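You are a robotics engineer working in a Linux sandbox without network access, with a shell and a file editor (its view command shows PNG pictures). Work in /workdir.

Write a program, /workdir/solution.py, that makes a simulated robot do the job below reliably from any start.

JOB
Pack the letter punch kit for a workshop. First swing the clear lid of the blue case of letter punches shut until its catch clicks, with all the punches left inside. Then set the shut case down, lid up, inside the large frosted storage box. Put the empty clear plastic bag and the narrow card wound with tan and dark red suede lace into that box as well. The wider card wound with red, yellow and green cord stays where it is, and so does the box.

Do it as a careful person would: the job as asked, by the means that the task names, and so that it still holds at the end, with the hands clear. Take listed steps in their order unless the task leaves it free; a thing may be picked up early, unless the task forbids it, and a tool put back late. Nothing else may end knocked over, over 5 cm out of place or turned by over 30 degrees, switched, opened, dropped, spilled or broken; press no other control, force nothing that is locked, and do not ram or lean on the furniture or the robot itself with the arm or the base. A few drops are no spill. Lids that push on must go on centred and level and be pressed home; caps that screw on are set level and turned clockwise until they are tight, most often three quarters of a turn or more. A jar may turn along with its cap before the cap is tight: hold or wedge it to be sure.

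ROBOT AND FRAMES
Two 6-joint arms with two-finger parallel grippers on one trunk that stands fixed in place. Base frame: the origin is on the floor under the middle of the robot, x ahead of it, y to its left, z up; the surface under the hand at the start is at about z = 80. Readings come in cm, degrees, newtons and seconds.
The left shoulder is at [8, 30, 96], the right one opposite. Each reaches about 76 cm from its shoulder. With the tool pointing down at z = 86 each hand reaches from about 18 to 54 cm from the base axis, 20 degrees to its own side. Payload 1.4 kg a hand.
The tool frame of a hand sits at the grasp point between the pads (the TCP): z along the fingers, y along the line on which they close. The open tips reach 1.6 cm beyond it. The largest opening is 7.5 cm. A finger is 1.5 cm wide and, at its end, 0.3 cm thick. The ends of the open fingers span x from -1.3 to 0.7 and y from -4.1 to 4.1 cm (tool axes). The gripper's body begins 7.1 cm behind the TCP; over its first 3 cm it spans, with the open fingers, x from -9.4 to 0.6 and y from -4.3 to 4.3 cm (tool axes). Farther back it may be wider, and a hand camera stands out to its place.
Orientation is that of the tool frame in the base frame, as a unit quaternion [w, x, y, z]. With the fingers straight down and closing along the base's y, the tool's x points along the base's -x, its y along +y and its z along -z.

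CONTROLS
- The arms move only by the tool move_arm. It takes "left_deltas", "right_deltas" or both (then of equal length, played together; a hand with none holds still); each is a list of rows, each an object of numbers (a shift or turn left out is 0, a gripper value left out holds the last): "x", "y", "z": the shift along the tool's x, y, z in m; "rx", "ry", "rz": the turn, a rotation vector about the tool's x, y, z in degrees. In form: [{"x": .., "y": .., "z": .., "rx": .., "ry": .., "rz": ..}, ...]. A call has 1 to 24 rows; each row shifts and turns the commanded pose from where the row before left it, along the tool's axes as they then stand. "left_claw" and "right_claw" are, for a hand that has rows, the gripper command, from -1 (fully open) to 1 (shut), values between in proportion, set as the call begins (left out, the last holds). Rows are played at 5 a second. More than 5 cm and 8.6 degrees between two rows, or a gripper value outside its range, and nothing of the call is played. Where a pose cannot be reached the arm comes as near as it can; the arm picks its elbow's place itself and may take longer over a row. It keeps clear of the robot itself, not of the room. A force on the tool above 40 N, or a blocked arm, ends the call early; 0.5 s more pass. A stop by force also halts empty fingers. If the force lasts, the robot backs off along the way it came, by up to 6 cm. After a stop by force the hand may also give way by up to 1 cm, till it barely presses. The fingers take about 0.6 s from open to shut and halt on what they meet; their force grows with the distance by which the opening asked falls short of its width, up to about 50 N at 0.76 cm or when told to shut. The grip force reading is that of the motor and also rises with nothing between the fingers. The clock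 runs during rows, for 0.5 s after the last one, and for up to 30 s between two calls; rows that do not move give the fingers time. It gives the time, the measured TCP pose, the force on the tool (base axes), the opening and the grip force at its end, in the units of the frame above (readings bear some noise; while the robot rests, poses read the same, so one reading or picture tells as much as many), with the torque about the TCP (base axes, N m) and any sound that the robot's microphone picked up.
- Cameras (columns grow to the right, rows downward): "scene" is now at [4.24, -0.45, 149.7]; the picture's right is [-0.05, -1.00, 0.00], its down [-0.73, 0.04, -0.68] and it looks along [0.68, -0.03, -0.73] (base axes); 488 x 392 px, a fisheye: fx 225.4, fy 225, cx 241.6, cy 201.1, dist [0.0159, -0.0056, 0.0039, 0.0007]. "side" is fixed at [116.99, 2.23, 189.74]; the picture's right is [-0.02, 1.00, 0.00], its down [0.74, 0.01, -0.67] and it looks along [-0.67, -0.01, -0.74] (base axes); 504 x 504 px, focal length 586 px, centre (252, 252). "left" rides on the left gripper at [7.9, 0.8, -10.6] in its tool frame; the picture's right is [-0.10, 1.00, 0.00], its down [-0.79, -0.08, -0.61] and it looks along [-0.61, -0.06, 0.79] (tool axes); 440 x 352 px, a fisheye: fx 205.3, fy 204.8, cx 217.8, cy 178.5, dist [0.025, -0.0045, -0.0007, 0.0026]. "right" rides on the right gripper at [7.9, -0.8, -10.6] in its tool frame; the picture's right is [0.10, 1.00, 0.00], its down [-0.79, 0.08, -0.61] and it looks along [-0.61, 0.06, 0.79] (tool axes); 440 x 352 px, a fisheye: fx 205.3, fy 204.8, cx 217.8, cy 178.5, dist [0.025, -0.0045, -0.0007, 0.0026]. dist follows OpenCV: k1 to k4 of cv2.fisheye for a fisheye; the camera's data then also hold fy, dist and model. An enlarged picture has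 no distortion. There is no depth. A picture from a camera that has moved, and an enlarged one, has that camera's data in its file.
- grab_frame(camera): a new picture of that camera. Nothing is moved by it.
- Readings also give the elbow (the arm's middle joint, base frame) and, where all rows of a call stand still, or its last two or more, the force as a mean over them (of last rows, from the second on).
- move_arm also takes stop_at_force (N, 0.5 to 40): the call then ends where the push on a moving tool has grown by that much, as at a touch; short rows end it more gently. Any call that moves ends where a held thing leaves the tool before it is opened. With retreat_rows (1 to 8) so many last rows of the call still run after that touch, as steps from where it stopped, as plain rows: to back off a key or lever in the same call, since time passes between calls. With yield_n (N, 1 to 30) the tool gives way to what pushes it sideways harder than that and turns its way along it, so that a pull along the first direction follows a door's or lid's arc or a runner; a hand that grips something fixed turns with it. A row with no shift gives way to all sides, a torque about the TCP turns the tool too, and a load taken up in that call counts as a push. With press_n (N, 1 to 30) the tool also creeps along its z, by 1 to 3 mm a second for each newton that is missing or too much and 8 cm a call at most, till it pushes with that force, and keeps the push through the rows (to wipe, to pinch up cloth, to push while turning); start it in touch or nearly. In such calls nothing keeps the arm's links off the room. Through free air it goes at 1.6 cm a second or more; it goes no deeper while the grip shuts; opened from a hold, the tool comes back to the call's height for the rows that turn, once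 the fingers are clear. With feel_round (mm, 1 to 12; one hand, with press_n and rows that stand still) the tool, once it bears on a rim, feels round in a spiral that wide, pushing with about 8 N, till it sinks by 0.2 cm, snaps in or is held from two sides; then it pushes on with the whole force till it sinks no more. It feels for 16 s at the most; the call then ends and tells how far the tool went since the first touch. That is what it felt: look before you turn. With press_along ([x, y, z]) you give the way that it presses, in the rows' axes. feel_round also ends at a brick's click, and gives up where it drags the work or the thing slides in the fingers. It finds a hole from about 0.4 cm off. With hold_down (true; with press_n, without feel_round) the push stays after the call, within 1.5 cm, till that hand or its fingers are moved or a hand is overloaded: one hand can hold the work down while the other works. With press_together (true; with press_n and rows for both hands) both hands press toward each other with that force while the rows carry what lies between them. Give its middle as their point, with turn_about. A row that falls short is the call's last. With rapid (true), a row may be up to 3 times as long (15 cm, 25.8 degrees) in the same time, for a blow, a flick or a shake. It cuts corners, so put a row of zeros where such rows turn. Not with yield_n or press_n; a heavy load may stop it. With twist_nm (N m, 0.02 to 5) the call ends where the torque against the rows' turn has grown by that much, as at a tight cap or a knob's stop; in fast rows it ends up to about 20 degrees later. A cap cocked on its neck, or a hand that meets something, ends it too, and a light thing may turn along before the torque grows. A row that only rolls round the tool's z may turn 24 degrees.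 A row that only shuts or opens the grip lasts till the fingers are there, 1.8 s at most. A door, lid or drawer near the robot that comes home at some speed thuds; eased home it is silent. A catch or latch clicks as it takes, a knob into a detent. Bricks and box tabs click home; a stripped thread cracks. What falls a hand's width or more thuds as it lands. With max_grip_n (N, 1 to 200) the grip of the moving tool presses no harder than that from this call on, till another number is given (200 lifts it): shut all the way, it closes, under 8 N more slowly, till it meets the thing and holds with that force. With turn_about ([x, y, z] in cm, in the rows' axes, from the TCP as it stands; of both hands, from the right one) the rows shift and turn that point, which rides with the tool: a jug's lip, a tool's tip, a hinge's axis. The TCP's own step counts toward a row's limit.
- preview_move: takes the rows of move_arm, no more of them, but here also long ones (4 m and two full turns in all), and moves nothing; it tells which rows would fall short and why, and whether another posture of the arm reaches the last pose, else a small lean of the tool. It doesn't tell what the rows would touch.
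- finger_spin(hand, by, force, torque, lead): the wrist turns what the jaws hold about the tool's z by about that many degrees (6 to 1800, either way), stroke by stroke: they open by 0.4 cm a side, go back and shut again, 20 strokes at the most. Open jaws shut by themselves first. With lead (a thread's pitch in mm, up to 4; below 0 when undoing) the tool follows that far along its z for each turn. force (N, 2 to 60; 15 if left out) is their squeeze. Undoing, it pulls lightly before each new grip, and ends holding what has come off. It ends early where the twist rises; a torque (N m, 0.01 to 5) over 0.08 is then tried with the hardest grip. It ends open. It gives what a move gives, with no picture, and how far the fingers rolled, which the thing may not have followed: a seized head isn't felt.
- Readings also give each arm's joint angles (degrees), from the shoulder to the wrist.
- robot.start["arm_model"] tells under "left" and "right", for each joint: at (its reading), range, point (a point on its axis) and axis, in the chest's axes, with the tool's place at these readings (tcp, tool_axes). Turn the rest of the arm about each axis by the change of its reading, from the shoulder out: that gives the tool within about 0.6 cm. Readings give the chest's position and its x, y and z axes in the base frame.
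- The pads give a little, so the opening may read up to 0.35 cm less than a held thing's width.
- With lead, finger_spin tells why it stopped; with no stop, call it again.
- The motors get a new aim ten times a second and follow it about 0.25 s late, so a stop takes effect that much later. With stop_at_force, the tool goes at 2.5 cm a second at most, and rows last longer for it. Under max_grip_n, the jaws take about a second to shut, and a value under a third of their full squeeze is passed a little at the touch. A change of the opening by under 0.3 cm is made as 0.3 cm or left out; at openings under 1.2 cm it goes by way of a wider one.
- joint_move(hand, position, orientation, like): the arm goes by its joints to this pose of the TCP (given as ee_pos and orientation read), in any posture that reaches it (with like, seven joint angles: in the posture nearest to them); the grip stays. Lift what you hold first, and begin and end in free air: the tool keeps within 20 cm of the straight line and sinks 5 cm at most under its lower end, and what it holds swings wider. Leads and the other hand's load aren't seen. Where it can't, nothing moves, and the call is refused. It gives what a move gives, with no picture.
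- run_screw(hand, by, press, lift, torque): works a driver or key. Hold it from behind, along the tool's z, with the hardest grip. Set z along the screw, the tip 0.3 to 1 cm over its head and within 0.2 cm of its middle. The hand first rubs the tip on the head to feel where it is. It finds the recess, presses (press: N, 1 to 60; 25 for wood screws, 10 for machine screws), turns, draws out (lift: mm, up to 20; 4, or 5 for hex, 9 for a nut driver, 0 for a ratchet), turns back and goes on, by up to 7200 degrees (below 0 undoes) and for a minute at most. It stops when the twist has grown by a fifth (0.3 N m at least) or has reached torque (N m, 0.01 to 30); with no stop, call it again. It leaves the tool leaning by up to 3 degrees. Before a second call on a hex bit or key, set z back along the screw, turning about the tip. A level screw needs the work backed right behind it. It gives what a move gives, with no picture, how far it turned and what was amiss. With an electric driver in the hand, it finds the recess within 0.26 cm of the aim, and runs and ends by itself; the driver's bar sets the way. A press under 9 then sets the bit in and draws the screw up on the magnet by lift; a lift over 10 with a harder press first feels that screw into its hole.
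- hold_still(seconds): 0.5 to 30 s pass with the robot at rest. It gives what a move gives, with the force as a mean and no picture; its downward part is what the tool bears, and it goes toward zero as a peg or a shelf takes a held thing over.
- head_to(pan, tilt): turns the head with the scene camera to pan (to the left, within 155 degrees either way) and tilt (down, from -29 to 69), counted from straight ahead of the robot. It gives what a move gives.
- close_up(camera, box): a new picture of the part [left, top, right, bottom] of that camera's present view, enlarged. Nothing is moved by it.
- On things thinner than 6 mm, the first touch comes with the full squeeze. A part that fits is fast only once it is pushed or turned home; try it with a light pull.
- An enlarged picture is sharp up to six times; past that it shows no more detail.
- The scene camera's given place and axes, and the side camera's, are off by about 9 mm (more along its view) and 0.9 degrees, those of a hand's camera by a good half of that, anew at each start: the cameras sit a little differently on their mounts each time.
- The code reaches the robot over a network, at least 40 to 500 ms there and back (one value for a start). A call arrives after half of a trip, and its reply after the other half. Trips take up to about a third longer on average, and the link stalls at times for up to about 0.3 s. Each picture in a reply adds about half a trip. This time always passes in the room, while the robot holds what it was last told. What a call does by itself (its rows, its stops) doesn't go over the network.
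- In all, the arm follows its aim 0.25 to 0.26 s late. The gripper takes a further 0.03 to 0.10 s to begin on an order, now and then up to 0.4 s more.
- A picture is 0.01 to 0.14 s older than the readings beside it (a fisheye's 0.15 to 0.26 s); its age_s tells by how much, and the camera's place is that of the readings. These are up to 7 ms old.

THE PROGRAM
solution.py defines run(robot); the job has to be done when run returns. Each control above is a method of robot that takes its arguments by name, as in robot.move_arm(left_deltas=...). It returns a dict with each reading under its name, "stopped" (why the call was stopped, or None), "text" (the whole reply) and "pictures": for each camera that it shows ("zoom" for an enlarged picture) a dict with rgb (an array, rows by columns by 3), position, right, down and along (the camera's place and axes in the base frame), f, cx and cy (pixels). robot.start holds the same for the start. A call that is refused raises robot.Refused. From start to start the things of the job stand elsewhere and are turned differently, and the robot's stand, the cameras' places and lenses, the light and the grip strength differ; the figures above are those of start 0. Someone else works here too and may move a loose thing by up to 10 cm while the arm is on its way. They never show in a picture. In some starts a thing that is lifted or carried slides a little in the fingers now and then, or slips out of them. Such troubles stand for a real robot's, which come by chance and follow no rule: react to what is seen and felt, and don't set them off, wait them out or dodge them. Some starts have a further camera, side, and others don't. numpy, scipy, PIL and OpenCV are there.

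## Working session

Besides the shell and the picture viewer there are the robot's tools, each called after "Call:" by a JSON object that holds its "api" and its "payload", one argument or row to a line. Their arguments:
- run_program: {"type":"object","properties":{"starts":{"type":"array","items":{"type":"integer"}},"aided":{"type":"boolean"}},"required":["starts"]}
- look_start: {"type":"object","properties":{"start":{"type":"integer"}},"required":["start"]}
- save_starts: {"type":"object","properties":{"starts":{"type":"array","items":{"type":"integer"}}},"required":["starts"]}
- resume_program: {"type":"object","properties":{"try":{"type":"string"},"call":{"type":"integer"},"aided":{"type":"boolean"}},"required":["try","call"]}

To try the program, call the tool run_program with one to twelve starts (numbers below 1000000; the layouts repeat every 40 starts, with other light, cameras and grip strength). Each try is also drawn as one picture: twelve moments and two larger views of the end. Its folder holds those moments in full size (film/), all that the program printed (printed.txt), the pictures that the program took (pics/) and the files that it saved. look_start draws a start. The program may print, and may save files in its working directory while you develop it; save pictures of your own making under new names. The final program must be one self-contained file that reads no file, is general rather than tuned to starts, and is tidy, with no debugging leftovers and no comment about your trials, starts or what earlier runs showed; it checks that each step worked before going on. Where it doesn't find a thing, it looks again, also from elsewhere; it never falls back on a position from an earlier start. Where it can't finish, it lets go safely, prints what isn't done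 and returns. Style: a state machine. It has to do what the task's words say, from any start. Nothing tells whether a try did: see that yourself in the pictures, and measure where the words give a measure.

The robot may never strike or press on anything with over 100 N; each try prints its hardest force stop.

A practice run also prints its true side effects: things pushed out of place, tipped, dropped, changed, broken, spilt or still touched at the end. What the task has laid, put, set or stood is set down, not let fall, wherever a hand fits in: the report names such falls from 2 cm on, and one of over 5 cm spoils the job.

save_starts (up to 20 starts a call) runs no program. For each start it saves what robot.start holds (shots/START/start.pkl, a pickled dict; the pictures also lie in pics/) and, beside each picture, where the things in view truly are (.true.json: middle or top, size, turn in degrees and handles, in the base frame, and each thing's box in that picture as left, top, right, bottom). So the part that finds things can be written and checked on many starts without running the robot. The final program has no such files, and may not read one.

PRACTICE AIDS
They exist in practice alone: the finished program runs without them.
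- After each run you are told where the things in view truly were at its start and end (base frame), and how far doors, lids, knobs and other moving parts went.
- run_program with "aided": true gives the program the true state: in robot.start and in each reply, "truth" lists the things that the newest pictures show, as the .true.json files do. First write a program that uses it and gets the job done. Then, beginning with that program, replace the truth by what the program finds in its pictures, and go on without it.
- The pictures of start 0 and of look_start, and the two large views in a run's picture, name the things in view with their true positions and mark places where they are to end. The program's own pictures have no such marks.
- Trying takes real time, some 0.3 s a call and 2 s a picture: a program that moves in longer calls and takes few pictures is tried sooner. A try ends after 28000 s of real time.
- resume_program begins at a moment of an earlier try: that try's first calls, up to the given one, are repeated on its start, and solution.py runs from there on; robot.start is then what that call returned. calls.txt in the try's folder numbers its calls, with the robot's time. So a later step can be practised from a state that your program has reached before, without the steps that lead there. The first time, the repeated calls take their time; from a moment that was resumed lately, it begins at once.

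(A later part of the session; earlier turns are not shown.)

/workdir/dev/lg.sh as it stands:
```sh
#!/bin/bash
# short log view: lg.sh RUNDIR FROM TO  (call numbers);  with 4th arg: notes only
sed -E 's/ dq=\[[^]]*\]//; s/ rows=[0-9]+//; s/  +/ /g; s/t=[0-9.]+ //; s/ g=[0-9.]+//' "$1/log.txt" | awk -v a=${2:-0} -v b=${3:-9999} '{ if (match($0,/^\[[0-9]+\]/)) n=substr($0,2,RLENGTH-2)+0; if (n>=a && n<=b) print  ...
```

View /workdir/view/a.png

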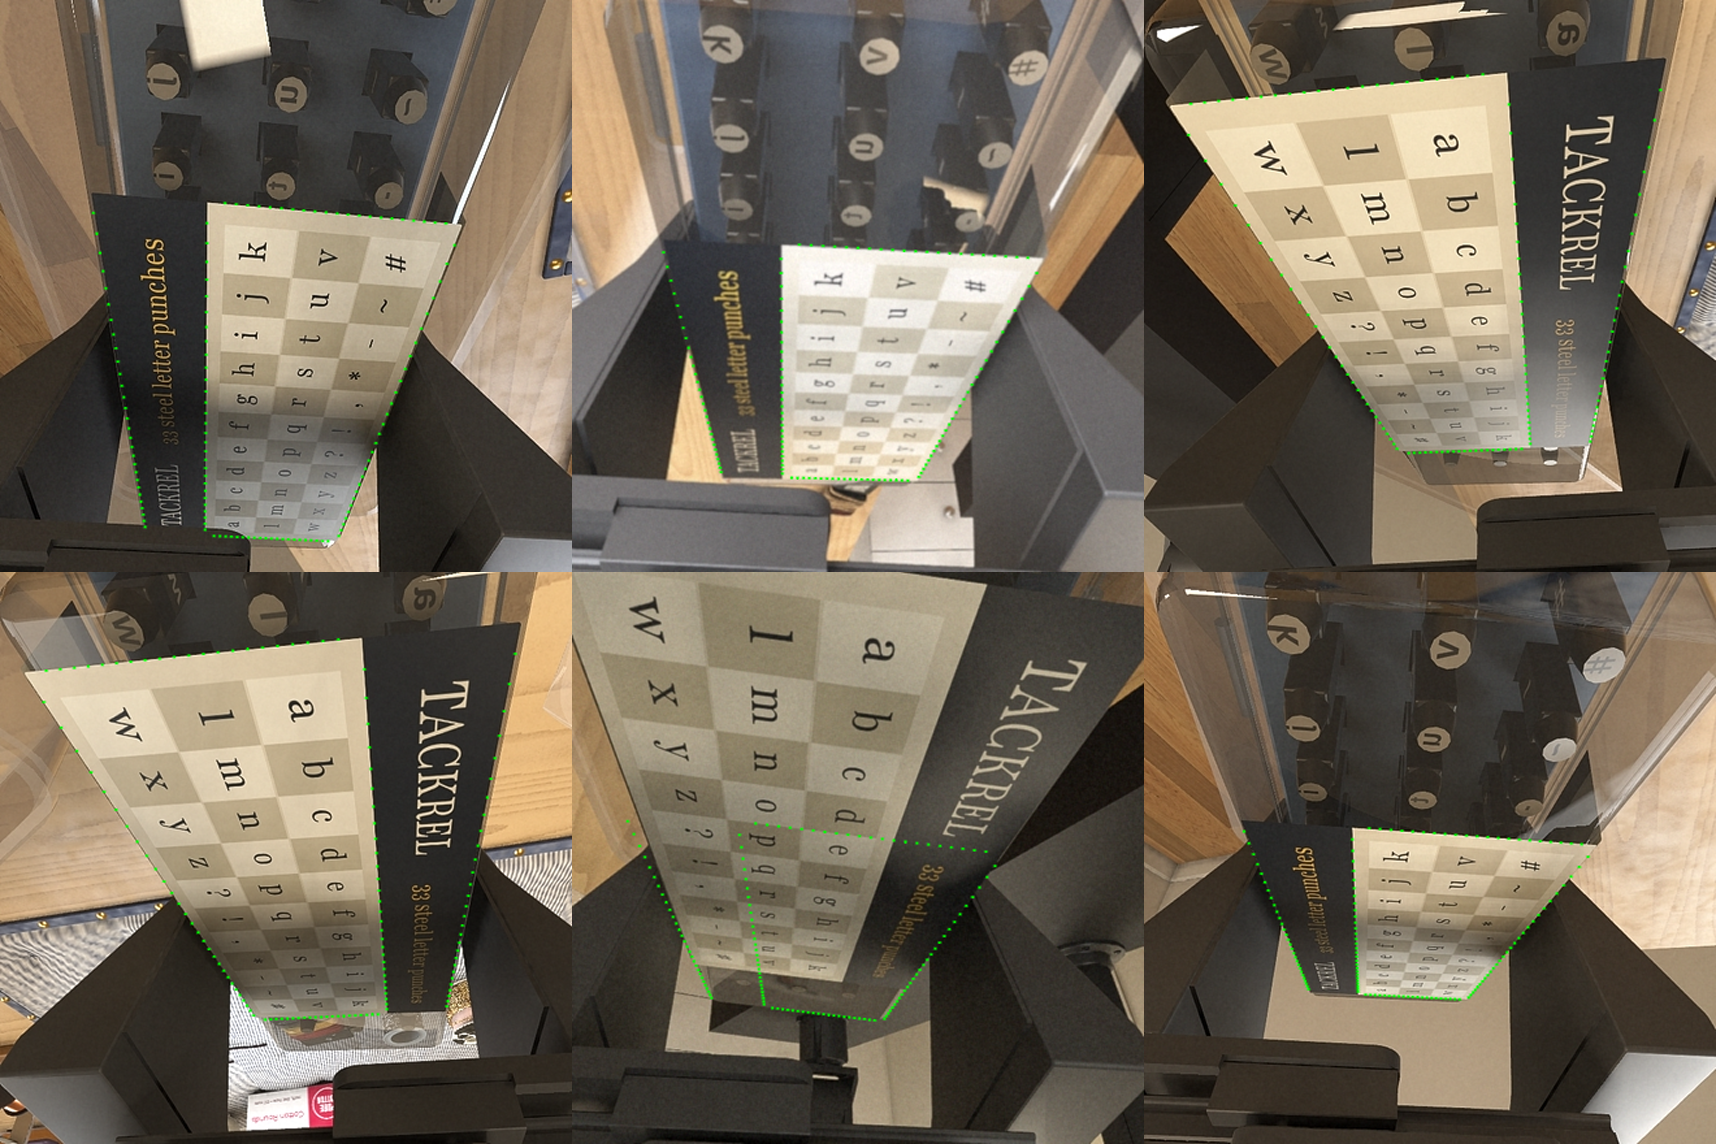

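```bash
cd /workdir; dev/lg.sh runs/012_start13 50 190 n | grep -vE '> (card|bag|box|case) |SURVEY|PLAN|SIGHT' | cut -c1-150; dev/lg.sh runs/012_start13 51 60 | grep -v pic
```

```text
== CARRY
[54] TRUTH punch case lid [[37.1, -13.4, 98.1], 0.1] letter punch case [[36.9, -13.6, 94.8], -88.0, 2]
 > held case 0.73 0.78 <-0.16 -0.01 0.03 y0.1 t[-1.1 1.3]>
== SET_DOWN
[59] TRUTH punch case lid [[37.3, -14.0, 86.4], 0.1] letter punch case [[37.1, -14.0, 83.2], -88.0, 1]
 > held case 0.72 0.66 <-0.15 -0.07 0.03 y0.1 t[-1.4 1.1]>
 > set down [ 0.09 -0.18 -0.03]
== RELEASE
[69] TRUTH punch case lid [[37.4, -13.7, 85.1], -0.0] letter punch case [[37.2, -13.7, 81.8], -89.0, 0]
 > hand case 0.89 <37.33 -14.32 80.30 y0.2>
 > hand label 0.97 <37.15 -14.59 80.58 y0.0 t[-2. 1.2]>
== APPROACH bag left src [37.8 29.2 80. ] 0 tgt [34. 21. 80.] 165 table tilt 15
[79] TRUTH copper ring [[57.2, 54.5, 80.7], -90.0, 0] gold ring [[60.6, 53.6, 80.7], -90.0, 0] ring dish [[59.0, 55.0, 80.8], -90.0, 0] gold chain spo
 > hand bag 0.75 <36.91 28.17 80.00 y0.0>
 > hand bag 0.75 <37.08 27.83 80.00 y0.0>
== GRASP
== CARRY
[93] TRUTH clear cord bag [[31.2, 18.6, 99.1], 103.0]
== SET_DOWN
[97] TRUTH clear cord bag [[31.2, 18.5, 84.1], 88.2]
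 > set down [-0.02 -0.05 0.02]
== RELEASE
[104] TRUTH clear cord bag [[31.6, 18.2, 81.4], 84.9]
 > hand bag 0.59 <30.40 19.18 80.00 y0.0>
[113] right p=[33.61, -20.15, 98.54] lag=[-4.13 0.03 -0.22] [ 9.9 14.6 29.5] F=[-2.7, -3.3, -1.9] w=7.51 ['right hand out of reach, approached as far 
== APPROACH bag right src [31.1 19.9 80. ] 0 tgt [ 37.7 -28.2 80.3] 180 box tilt 30
 > hand bag 0.06 <27.71 29.09 80.00 y0.0>
[119] right p=[9.81, -9.21, 105.82] lag=[-19.28 14.97 6.82] [28.4 5.3 83.9] F=[-0.2, 1.7, 0.9] w=7.51 ['right hand out of reach, approached as far as 
[121] TRUTH punch case lid [[38.5, -18.7, 85.1], -0.0] letter punch case [[38.3, -18.8, 81.8], -94.0, 0] frosted storage box [[38.0, -25.3, 85.2], -96
[123] TRUTH punch case lid [[38.5, -18.8, 85.1], -0.0]
[124] TRUTH punch guide [[73.5, -54.5, 83.6], -0.0] stamping jig [[73.0, -54.5, 82.1], -90.0, 0]
[128] TRUTH punch case lid [[38.7, -18.7, 85.1], -0.0] letter punch case [[38.5, -18.8, 81.8], -93.0, 0] frosted storage box [[38.2, -25.3, 85.2], -95
== APPROACH bag right src [31.2 19.9 80. ] 0 tgt [ 37.3 -33.2 80.3] 174 box tilt 30
[130] right p=[9.67, -0.26, 108.22] lag=[-29.06 1.5 10.89] [10.2 5.1 0.1] F=[2.6, -4.6, -4.1] w=7.51 ["right hand out of reach, approached as far as t
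[131] right p=[9.52, -0.26, 108.22] lag=[-21.68 -20.21 12.22] [ -9.9 32.8 -87.9] F=[0.7, -4.7, -2.8] w=7.51 ["right hand out of reach, approached as f
 > hand bag 0.77 <31.46 17.53 80.00 y0.0>
[133] right p=[9.51, -0.26, 108.22] lag=[-21.95 -17.79 20.92] [ -8.5 28.6 -88.5] F=[1.2, -3.4, -3.0] w=7.51 ["right hand out of reach, approached as f
[135] right p=[13.27, -9.93, 88.84] lag=[-35.91 -41.78 18.62] [ -10.8 34.2 -103.5] F=[0.8, 2.1, 2.0] w=7.51 ["right hand out of reach, approached as f
[136] right p=[13.29, -9.92, 88.84] lag=[-44.99 -55.5 19.64] [ -12.6 39.7 -119.8] F=[-0.1, 1.0, 1.0] w=7.51 ["right hand out of reach, approached as f
[137] right p=[13.29, -9.92, 88.83] lag=[-54.07 -69.23 20.65] [ -14.5 45.2 -136.2] F=[0.6, 2.3, 1.1] w=7.51 ["right hand out of reach, approached as f
[138] right p=[13.29, -9.92, 88.83] lag=[-63.16 -82.96 21.66] [ -16.4 50.7 -152.5] F=[-0.7, 1.6, 1.2] w=7.51 ["right hand out of reach, approached as 
 > hand bag 0.76 <31.51 17.06 80.00 y0.0>
[140] right p=[13.29, -9.93, 88.83] lag=[ -77.74 -104.45 23.29] [ 17.5 -53.7 161.1] F=[0.5, 1.7, 0.9] w=7.51 ["right hand out of reach, approached as 
[141] right p=[13.29, -9.93, 88.82] lag=[ -82.3 -111.2 23.78] [ -10.9 34. -101.8] F=[-0.6, 2.3, 1.2] w=7.51 ["right hand out of reach, approached as f
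[142] right p=[13.29, -9.93, 88.82] lag=[ -86.85 -117.94 24.29] [ -2.5 8.4 -25.1] F=[0.2, 2.5, 2.7] w=7.51 ["right hand out of reach, approached as fa
[145] TRUTH punch case lid [[40.0, -18.4, 85.1], -0.0] letter punch case [[39.8, -18.4, 81.8], -97.0, 0] frosted storage box [[39.2, -24.9, 85.2], -98
 > hand bag 0.52 <32.29 18.17 80.00 y0.0>
== GRASP
== RECOVER
[149] right p=[38.11, 10.87, 101.83] lag=[ -73.95 -125.3 5.83] [ -0.8 7.6 -25. ] F=[-0.3, -0.3, 1.0] w=7.51 ["right hand out of reach, approached as f
[150] right p=[-5.97, -17.44, 107.64] lag=[ -82.94 -100. 11.51] [ -2. 8.3 -24.4] F=[1.9, 0.7, -3.0] w=7.51 ['right hand out of reach, approached as fa
[151] right p=[-6.7, -17.69, 107.57] lag=[-48.58 -46.63 11.32] [ -0.6 7.1 -22. ] F=[-0.2, 1.8, 1.5] w=7.51 ['right hand out of reach, approached as fa
[152] right p=[-6.95, -17.82, 107.52] lag=[-34.53 2.06 8.52] [ 26.1 -15.5 57.1] F=[1.9, 0.5, -2.3] w=7.51 ['right hand out of reach, approached as far
[153] right p=[4.08, -21.58, 105.5] lag=[ 0.17 32.35 6.5 ] [ 10.8 -36.7 146.1] F=[-2.3, 0.2, 1.5] w=7.51 ['right hand out of reach, approached as far 
[154] TRUTH punch case lid [[40.8, -18.2, 85.1], -0.0] letter punch case [[40.7, -18.3, 81.8], -99.0, 0] clear cord bag [[31.5, 18.2, 81.4], 84.9] fro
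[159] right p=[-21.96, -20.77, 105.49] lag=[-51.88 5.48 6.5 ] [ 19.7 -29. 115.3] F=[4.6, 0.0, -3.5] w=7.51 ['right hand out of reach, approached as fa
[160] right p=[-21.96, -20.44, 105.39] lag=[-61.99 4.49 6.63] [ 19.2 -2.6 -142.8] F=[2.4, 0.2, -2.6] w=7.51 ['right hand out of reach, approached as f
== APPROACH bag right src [31.1 20. 80. ] 0 tgt [ 38.5 -32.8 80.3] 169 box tilt 30
[163] right p=[-21.49, -21.39, 105.0] lag=[-60.64 -20.14 7.67] [ 1.7 -27.1 125.7] F=[-3.1, 0.8, 1.0] w=7.51 ['right hand out of reach, approached as f
[164] right p=[-21.71, -21.63, 104.8] lag=[-52.77 -41.61 8.8 ] [ -6.8 -16.1 31.5] F=[-2.8, 0.7, 2.0] w=7.51 ['right hand out of reach, approached as f
 > hand bag 0.34 <32.92 23.74 80.00 y0.0>
[168] right p=[-13.53, 3.71, 93.68] lag=[-75.47 -48.52 12.53] [ -8.4 -18.7 37. ] F=[4.7, -6.2, -2.3] w=7.51 ["right hand out of reach, approached as f
[169] right p=[-13.54, 3.73, 93.68] lag=[-89.99 -62.74 15.61] [ -9.7 -21.5 42.5] F=[1.3, -3.4, -0.2] w=7.51 ["right hand out of reach, approached as f
[170] right p=[-13.54, 3.73, 93.68] lag=[-104.51 -76.99 18.68] [-11.1 -24.3 47.9] F=[1.8, -4.2, -1.0] w=7.51 ["right hand out of reach, approached as 
[171] right p=[-13.54, 3.74, 93.68] lag=[-127.73 -86.98 22.12] [-13.9 -30.9 60.9] F=[2.4, -4.3, -0.7] w=7.51 ["right hand out of reach, approached as 
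[172] right p=[-13.55, 3.74, 93.68] lag=[-150.97 -96.98 25.56] [-16.7 -37.5 74. ] F=[2.1, -3.6, -0.1] w=7.51 ["right hand out of reach, approached as 
[173] right p=[-13.55, 3.75, 93.69] lag=[-174.21 -106.97 29.01] [-19.4 -44.2 87.1] F=[2.6, -2.8, -1.0] w=7.51 ["right hand out of reach, approached as
 > hand bag 0.05 <25.83 30.03 80.00 y0.0>
[175] right p=[-24.28, -0.65, 106.07] lag=[-184.94 -111.37 10.07] [-18.1 -44. 87.3] F=[5.3, -4.8, -4.5] w=7.51 ['right hand out of reach, approached a
[176] right p=[-14.56, -13.26, 109.25] lag=[-125.86 -82.11 13.13] [-17.3 -42.6 87.6] F=[-2.1, 1.5, 1.7] w=7.51 ['right hand out of reach, approached a
[177] right p=[-13.98, -13.86, 109.22] lag=[-75.93 -40.84 12.98] [-15.8 -41.7 87.7] F=[-3.0, 2.6, 2.9] w=7.51 ['right hand out of reach, approached as
[178] right p=[-13.6, -14.35, 109.19] lag=[-41. 5.06 10.19] [ 19.7 -19. 91.9] F=[-1.0, 2.1, 1.5] w=7.51 ['right hand out of reach, approached as far a
[179] right p=[14.87, -17.21, 107.22] lag=[10.96 36.72 8.22] [ 11.2 -30.9 138.4] F=[-1.6, 1.2, 0.3] w=7.51 ['right hand out of reach, approached as fa
== GIVE_UP
[51] right p=[37.45, 8.15, 95.2] lag=[-0.54 -0.74 -3.3 ] [-4.5 3.4 -0.1] w=7.13 
[52] right p=[37.44, 8.02, 96.14] lag=[-0.55 -0.87 -3.66] [-5.1 4. -0.2] w=7.13 
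[53] right p=[37.21, -14.91, 96.86] lag=[-0.18 -0.31 -1.64] [-2.2 2.3 0.1] w=7.13 
 > held case 0.73 0.78 <-0.16 -0.01 0.03 y0.1 t[-1.1 1.3]>
 > box under hand 0.40 <37.20 -18.97 80.98 y-0.3>
== SET_DOWN
[56] right p=[36.73, -16.99, 88.4] lag=[-0.66 -0.39 -0.81] [-1.5 1.3 0. ] w=7.13 
[57] right p=[37.27, -16.65, 86.22] lag=[-0.78 -0.45 -0.79] [-1.6 1.9 -0.2] w=7.13 
[58] right p=[37.34, -15.03, 85.06] lag=[-0.81 -0.87 -0.94] [-1.5 2.2 0.4] w=7.13 
 > held case 0.72 0.66 <-0.15 -0.07 0.03 y0.1 t[-1.4 1.1]>
[60] right p=[37.47, -14.78, 84.56] lag=[-0.68 -0.62 -0.74] [-1.2 1.8 0.3] w=7.13 
```

```bash
cd /workdir; dev/lg.sh runs/012_start14 25 290 n | grep -E 'APPROACH|RECOVER|set down|hand (card|bag)|GIVE|> (box|card|bag)' | cut -c1-120; for s in 6 11; do echo; dev/lg.sh runs/012_start$s 25 290 n | grep -E 'APPROACH|RECOVER|set down|(hand|held) (card|bag)|GIVE|> (box|card|bag|case)|suede|clear cord' | cut -c1-130; done
```

```text
 > box 0.54 <37.86 -18.16 80.80 y27.6>
 > card 0.68 <35.15 56.23 80.00 y102.9>
 > bag 0.74 <41.96 29.30 80.00 y0.0>
== APPROACH case left src [41.6 10.9 80. ] -2 tgt [43. 12. 80.] 0 table tilt 15
 > set down [-0.07 0.09 -0.02]
 > box 0.54 <37.79 -18.14 80.87 y27.6>
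 > card 0.68 <35.16 56.24 80.00 y103.1>
 > bag 0.72 <41.99 29.27 80.00 y0.0>
== APPROACH case left src [42.7 11.9 80. ] -3 tgt [40. 9. 80.] 90 table tilt 15
 > set down [-0.1 -0.05 0.27]
 > box 0.54 <37.85 -18.16 80.79 y27.7>
 > card 0.68 <35.16 56.23 80.00 y103.2>
 > bag 0.79 <41.89 29.23 80.00 y0.0>
== APPROACH case right src [40. 9.5 80. ] 87 tgt [ 35.4 -12.9 80.3] -152 box tilt 20
 > box under hand 0.27 <37.84 -18.12 80.78 y27.8>
 > set down [ 0.1 -0.07 0.21]
 > box 0.52 <37.80 -18.14 80.94 y27.6>
 > card 0.68 <35.16 56.23 80.00 y103.0>
 > bag 0.81 <41.82 29.15 80.00 y0.0>
== APPROACH bag left src [41.8 29.1 80. ] 0 tgt [37. 18. 80.] 0 table tilt 15
 > hand bag 0.66 <43.48 28.27 80.00 y0.0>
 > hand bag 0.52 <45.16 26.51 80.00 y0.0>
 > hand bag 0.43 <44.06 27.73 80.00 y0.0>
 > hand bag 0.46 <46.44 24.82 80.00 y0.0>
 > hand bag 0.39 <43.60 27.90 80.00 y0.0>
 > set down [ 0.04 -0.02 0.05]
 > hand bag 0.63 <38.91 16.89 80.00 y0.0>
 > box 0.52 <37.81 -18.10 80.93 y27.6>
 > card 0.68 <35.16 56.24 80.00 y103.2>
 > bag 0.93 <37.58 19.39 80.00 y0.0>
== APPROACH bag right src [37.6 19.4 80. ] 150 tgt [ 42.5 -26.3 80.3] 28 box tilt 30
 > hand bag 0.75 <38.54 20.63 80.00 y0.0>
 > hand bag 0.81 <38.47 20.12 80.00 y0.0>
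 > box under hand 0.36 <37.87 -18.14 80.91 y27.7>
 > set down [0.19 0.03 0.19]
 > hand bag 0.41 <42.18 -27.33 80.30 y0.0>
 > box 0.51 <37.84 -18.14 80.87 y27.6>
 > card 0.68 <35.16 56.24 80.00 y103.1>
 > bag 0.60 <60.74 -64.35 80.00 y0.0>
== GIVE_UP

 > box 0.52 <38.69 -44.89 80.98 y-31.2>
 > case 0.34 <39.80 -7.62 80.00 y24.9> 0.88 <42.22 -5.47 80.00 y-1.0> 0.85 <41.44 -5.11 81.19 y-0.2 t[ 0.8 -0.2]>
 > card 0.73 <33.72 27.97 80.00 y36.0>
 > bag 0.74 <42.35 13.55 80.00 y0.0>
== APPROACH case right src [42.2 -5.5 80. ] -1 tgt [ 36. -50.9 80.3] 149 box tilt 20
 > box under hand 0.37 <38.80 -45.11 80.69 y-31.6>
 > set down [ 0.2 -0.07 0.16]
 > box 0.33 <38.80 -45.02 80.84 y-31.2>
 > case 0.42 <35.48 -49.52 80.00 y-46.2> 0.77 <35.19 -49.28 80.00 y147.9> 0.52 <32.64 -48.38 80.33 y144.7 t[ 4.7 -16.9]>
 > card 0.73 <33.71 27.98 80.00 y35.9>
 > bag 0.80 <42.13 13.36 80.00 y0.0>
== APPROACH bag right src [42.1 13.4 80. ] 0 tgt [ 43.6 -38.5 80.3] -31 box tilt 30
 > hand bag 0.58 <42.08 15.18 80.00 y0.0>
 > hand bag 0.71 <42.38 14.77 80.00 y0.0>
[90] TRUTH clear cord bag [[46.1, -37.4, 98.4], 102.6] leather cord card [[78.0, -13.4, 81.7], -90.0, 0]
 > box under hand 0.23 <40.62 -42.82 80.48 y-30.4>
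[95] TRUTH clear cord bag [[46.2, -37.4, 85.7], 89.6]
 > set down [ 0.1 0.04 -0.05]
[102] TRUTH clear cord bag [[46.5, -36.7, 82.2], 85.6]
 > hand bag 0.43 <46.43 -36.94 80.30 y0.0>
 > box 0.31 <38.93 -45.27 80.59 y-30.9>
 > case 0.41 <35.43 -49.59 80.00 y-46.1> 0.77 <35.18 -49.27 80.00 y147.8> 0.51 <32.67 -48.44 80.25 y144.5 t[ 4.8 -16.9]>
 > card 0.73 <33.72 27.98 80.00 y35.9>
 > bag 0.57 <64.14 40.18 80.00 y0.0>
== APPROACH card left src [33.7 28. 80. ] 36 tgt [34. 18. 80.] 0 table tilt 15
 > hand card 0.72 <34.07 28.09 80.00 y36.9>
 > hand card 0.62 <34.12 28.40 80.00 y36.8>
 > hand card 0.61 <34.13 28.39 80.00 y37.4>
[125] TRUTH suede lace card [[34.5, 17.9, 95.3], -2.0, 1]
 > held card 0.41 <-0.07 -0.03 0.00 y-1.4>
[129] TRUTH suede lace card [[34.6, 17.8, 82.8], -3.0, 1]
 > held card 0.42 <0.28 0.02 0.00 y3.9>
 > set down [ 0.01 -0.01 -0.01]
[137] TRUTH suede lace card [[34.6, 17.8, 81.2], -3.0, 0]
 > hand card 0.75 <34.33 18.01 80.00 y-1.7>
 > box 0.32 <38.89 -45.23 80.64 y-31.0>
 > case 0.41 <35.43 -49.59 80.00 y-45.9> 0.77 <35.18 -49.28 80.00 y147.8> 0.54 <32.66 -48.42 80.28 y144.5 t[ 4.8 -17. ]>
 > card 0.73 <33.83 17.85 80.00 y-1.5>
 > bag 0.57 <64.13 39.92 80.00 y0.0>
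== APPROACH card right src [33.8 17.9 80. ] -1 tgt [ 44.1 -37.7 80.3] -31 box tilt 25
 > hand card 0.70 <33.85 18.92 80.00 y-2.0>
 > hand card 0.61 <33.93 18.87 80.00 y-1.6>
[164] TRUTH suede lace card [[45.0, -36.3, 95.0], -32.0, 2]
 > held card 0.40 <-0.03 0.48 0.00 y-0.9>
 > box under hand 0.17 <40.26 -42.80 80.72 y-31.3>
[169] TRUTH clear cord bag [[46.6, -36.9, 81.2], 83.2] suede lace card [[44.9, -36.5, 83.8], -32.0, 3]
 > held card 0.31 <-0.16 0.24 0.00 y-0.1>
 > set down [ 0.37 -0.04 -0.81]
[180] TRUTH clear cord bag [[49.2, -38.3, 81.7], 86.1] suede lace card [[44.7, -36.6, 81.6], -31.0, 0]
 > hand card 0.61 <44.36 -37.09 80.30 y-30.7>
 > box 0.30 <38.68 -44.65 81.12 y-31.3>
 > box 0.30 <38.71 -44.79 81.03 y-31.0>
 > case 0.40 <35.39 -50.10 80.00 y-40.7> 0.77 <35.18 -49.27 80.00 y147.9> 0.53 <32.58 -48.31 80.37 y144.5 t[ 4.7 -17.4]>
 > card 0.58 <43.60 -37.32 80.00 y-26.5>
 > bag 0.57 <64.41 40.43 80.00 y0.0>

 > box 0.53 <45.58 -38.24 80.86 y-19.1>
 > case 0.33 <45.34 -12.44 80.00 y25.2> 0.88 <47.94 -10.53 80.00 y0.2> 0.95 <48.41 -10.51 79.39 y0.3 t[ 0.1 -0.7]>
 > card 0.74 <54.12 28.20 80.00 y151.7>
 > bag 0.77 <47.80 7.84 80.00 y0.0>
== APPROACH case right src [ 47.9 -10.5 80. ] 0 tgt [ 48.2 -32.9 80.3] 161 box tilt 5
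 > box under hand 0.19 <47.25 -36.64 79.54 y-18.3>
 > set down [0.6 0.14 0.2 ]
 > box 0.46 <45.78 -38.33 80.70 y-19.4>
 > case 0.53 <47.40 -32.44 80.00 y-22.7> 0.71 <47.33 -32.11 80.00 y159.2> 0.61 <47.81 -31.68 81.09 y162.3 t[-3.4 13.5]>
 > card 0.74 <54.12 28.20 80.00 y151.7>
 > bag 0.82 <47.63 7.78 80.00 y0.0>
== APPROACH bag right src [47.6 7.8 80. ] 90 tgt [ 43.4 -46.9 80.3] -19 box tilt 30
 > hand bag 0.57 <48.75 9.86 80.00 y0.0>
[82] TRUTH clear cord bag [[47.2, 8.8, 81.2], 84.6] gold ring [[70.6, 33.6, 80.7], -90.0, 0] ring dish [[69.0, 35.0, 80.8], -90.0,
 > hand bag 0.58 <48.48 9.83 80.00 y0.0>
[93] TRUTH clear cord bag [[43.2, -45.9, 95.7], 98.9] hammer [[67.5, -70.0, 81.6], -90.0, 0]
 > box under hand 0.39 <45.80 -38.30 80.70 y-19.7>
[97] TRUTH clear cord bag [[43.5, -45.0, 84.9], 88.0]
 > set down [ 0.19 0.03 -0.01]
[104] TRUTH clear cord bag [[43.7, -45.1, 81.4], 83.6]
 > hand bag 0.35 <44.69 -46.63 80.30 y0.0>
 > box 0.43 <45.72 -38.30 80.77 y-19.4>
 > case 0.52 <47.46 -32.39 80.00 y-22.8> 0.71 <47.34 -32.09 80.00 y159.0> 0.59 <47.72 -31.56 81.24 y162.5 t[-3.7 13.4]>
 > card 0.74 <54.12 28.21 80.00 y151.5>
 > bag 0.58 <26.49 -36.12 80.00 y0.0>
== APPROACH card left src [54.1 28.2 80. ] 152 tgt [43. 12. 80.] -45 table tilt 15
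 > hand card 0.73 <53.38 29.22 80.00 y148.7>
 > hand card 0.67 <53.74 28.94 80.00 y148.1>
 > hand card 0.67 <53.87 28.99 80.00 y148.5>
 > hand card 0.68 <53.88 28.98 80.00 y148.4>
[130] TRUTH suede lace card [[42.6, 11.9, 94.8], -46.0, 10]
 > held card 0.40 <-0.10 0.07 0.00 y11.4>
[134] TRUTH suede lace card [[42.2, 11.7, 82.5], -46.0, 9]
 > held card 0.46 <-0.06 0.11 0.00 y-4.0>
 > set down [ 0.14 -0.11 0. ]
[143] TRUTH suede lace card [[42.4, 11.5, 81.2], -47.0, 0]
 > hand card 0.74 <41.82 13.34 80.00 y-46.9>
 > box 0.42 <45.67 -38.27 80.83 y-19.3>
 > case 0.52 <47.45 -32.41 80.00 y-23.0> 0.71 <47.30 -32.11 80.00 y159.1> 0.60 <47.65 -31.55 81.26 y162.5 t[-3.7 13.1]>
 > card 0.69 <42.29 10.73 80.00 y-44.9>
 > bag 0.56 <68.58 33.77 80.00 y0.0>
== APPROACH card right src [42.3 10.7 80. ] -45 tgt [ 43.4 -46.9 80.3] 161 box tilt 20
 > hand card 0.71 <42.26 13.55 80.00 y-41.8>
 > hand card 0.72 <42.17 13.05 80.00 y-42.2>
 > hand card 0.71 <42.36 13.03 80.00 y-42.6>
[173] TRUTH suede lace card [[42.4, -46.2, 92.7], 157.0, 1]
 > held card 0.58 <0.02 -0.12 0.00 y0.3>
 > box under hand 0.34 <45.93 -38.32 80.63 y-18.9>
[178] TRUTH clear cord bag [[43.7, -45.2, 81.2], 83.3] suede lace card [[42.6, -45.6, 83.9], 157.0, 3]
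 > held card 0.52 <-0.05 -0.09 0.00 y0.3>
 > set down [ 0.65 -0.53 -0.77]
[190] TRUTH punch case lid [[48.1, -32.2, 85.1], -0.0] clear cord bag [[44.8, -45.4, 80.9], 82.8] suede lace card [[42.4, -46.0, 8
 > hand card 0.65 <42.92 -46.22 80.30 y160.7>
 > box 0.40 <45.81 -38.34 80.67 y-19.5>
 > case 0.49 <47.69 -31.79 80.00 y-23.0> 0.71 <47.33 -32.09 80.00 y159.1> 0.59 <47.70 -31.60 81.20 y162.4 t[-3.5 13.2]>
 > card 0.60 <43.13 -46.43 80.00 y154.3>
 > bag 0.58 <26.36 -35.73 80.00 y0.0>
```

```bash
cd /workdir; ls dev dev/src; wc -l dev/src/*.py
```

```text
dev:
aid.py
build.sh
cal1.py
cal2.py
core.py
dbg.py
e1.py
e2.py
e3.py
e4.py
e5.py
e6.py
lg.sh
load.py
mk.sh
mont.py
pm.py
reach.py
src
summ.py
t_box.py
t_box0.py
t_box2.py
t_box3.py
t_box4.py
t_box5.py
t_card.py
t_card0.py
t_fing.py
t_grasp.py
t_held.py
t_kin.py
t_lab2.py
t_label.py
t_plan.py
t_top.py
t_v.py

dev/src:
a_geometry.py
b_arm.py
c_picture.py
d_things.py
e_plan.py
f_eyes.py
g_job.py
   75 dev/src/a_geometry.py
  229 dev/src/b_arm.py
  177 dev/src/c_picture.py
  139 dev/src/d_things.py
  230 dev/src/e_plan.py
  175 dev/src/f_eyes.py
  216 dev/src/g_job.py
 1241 total
```

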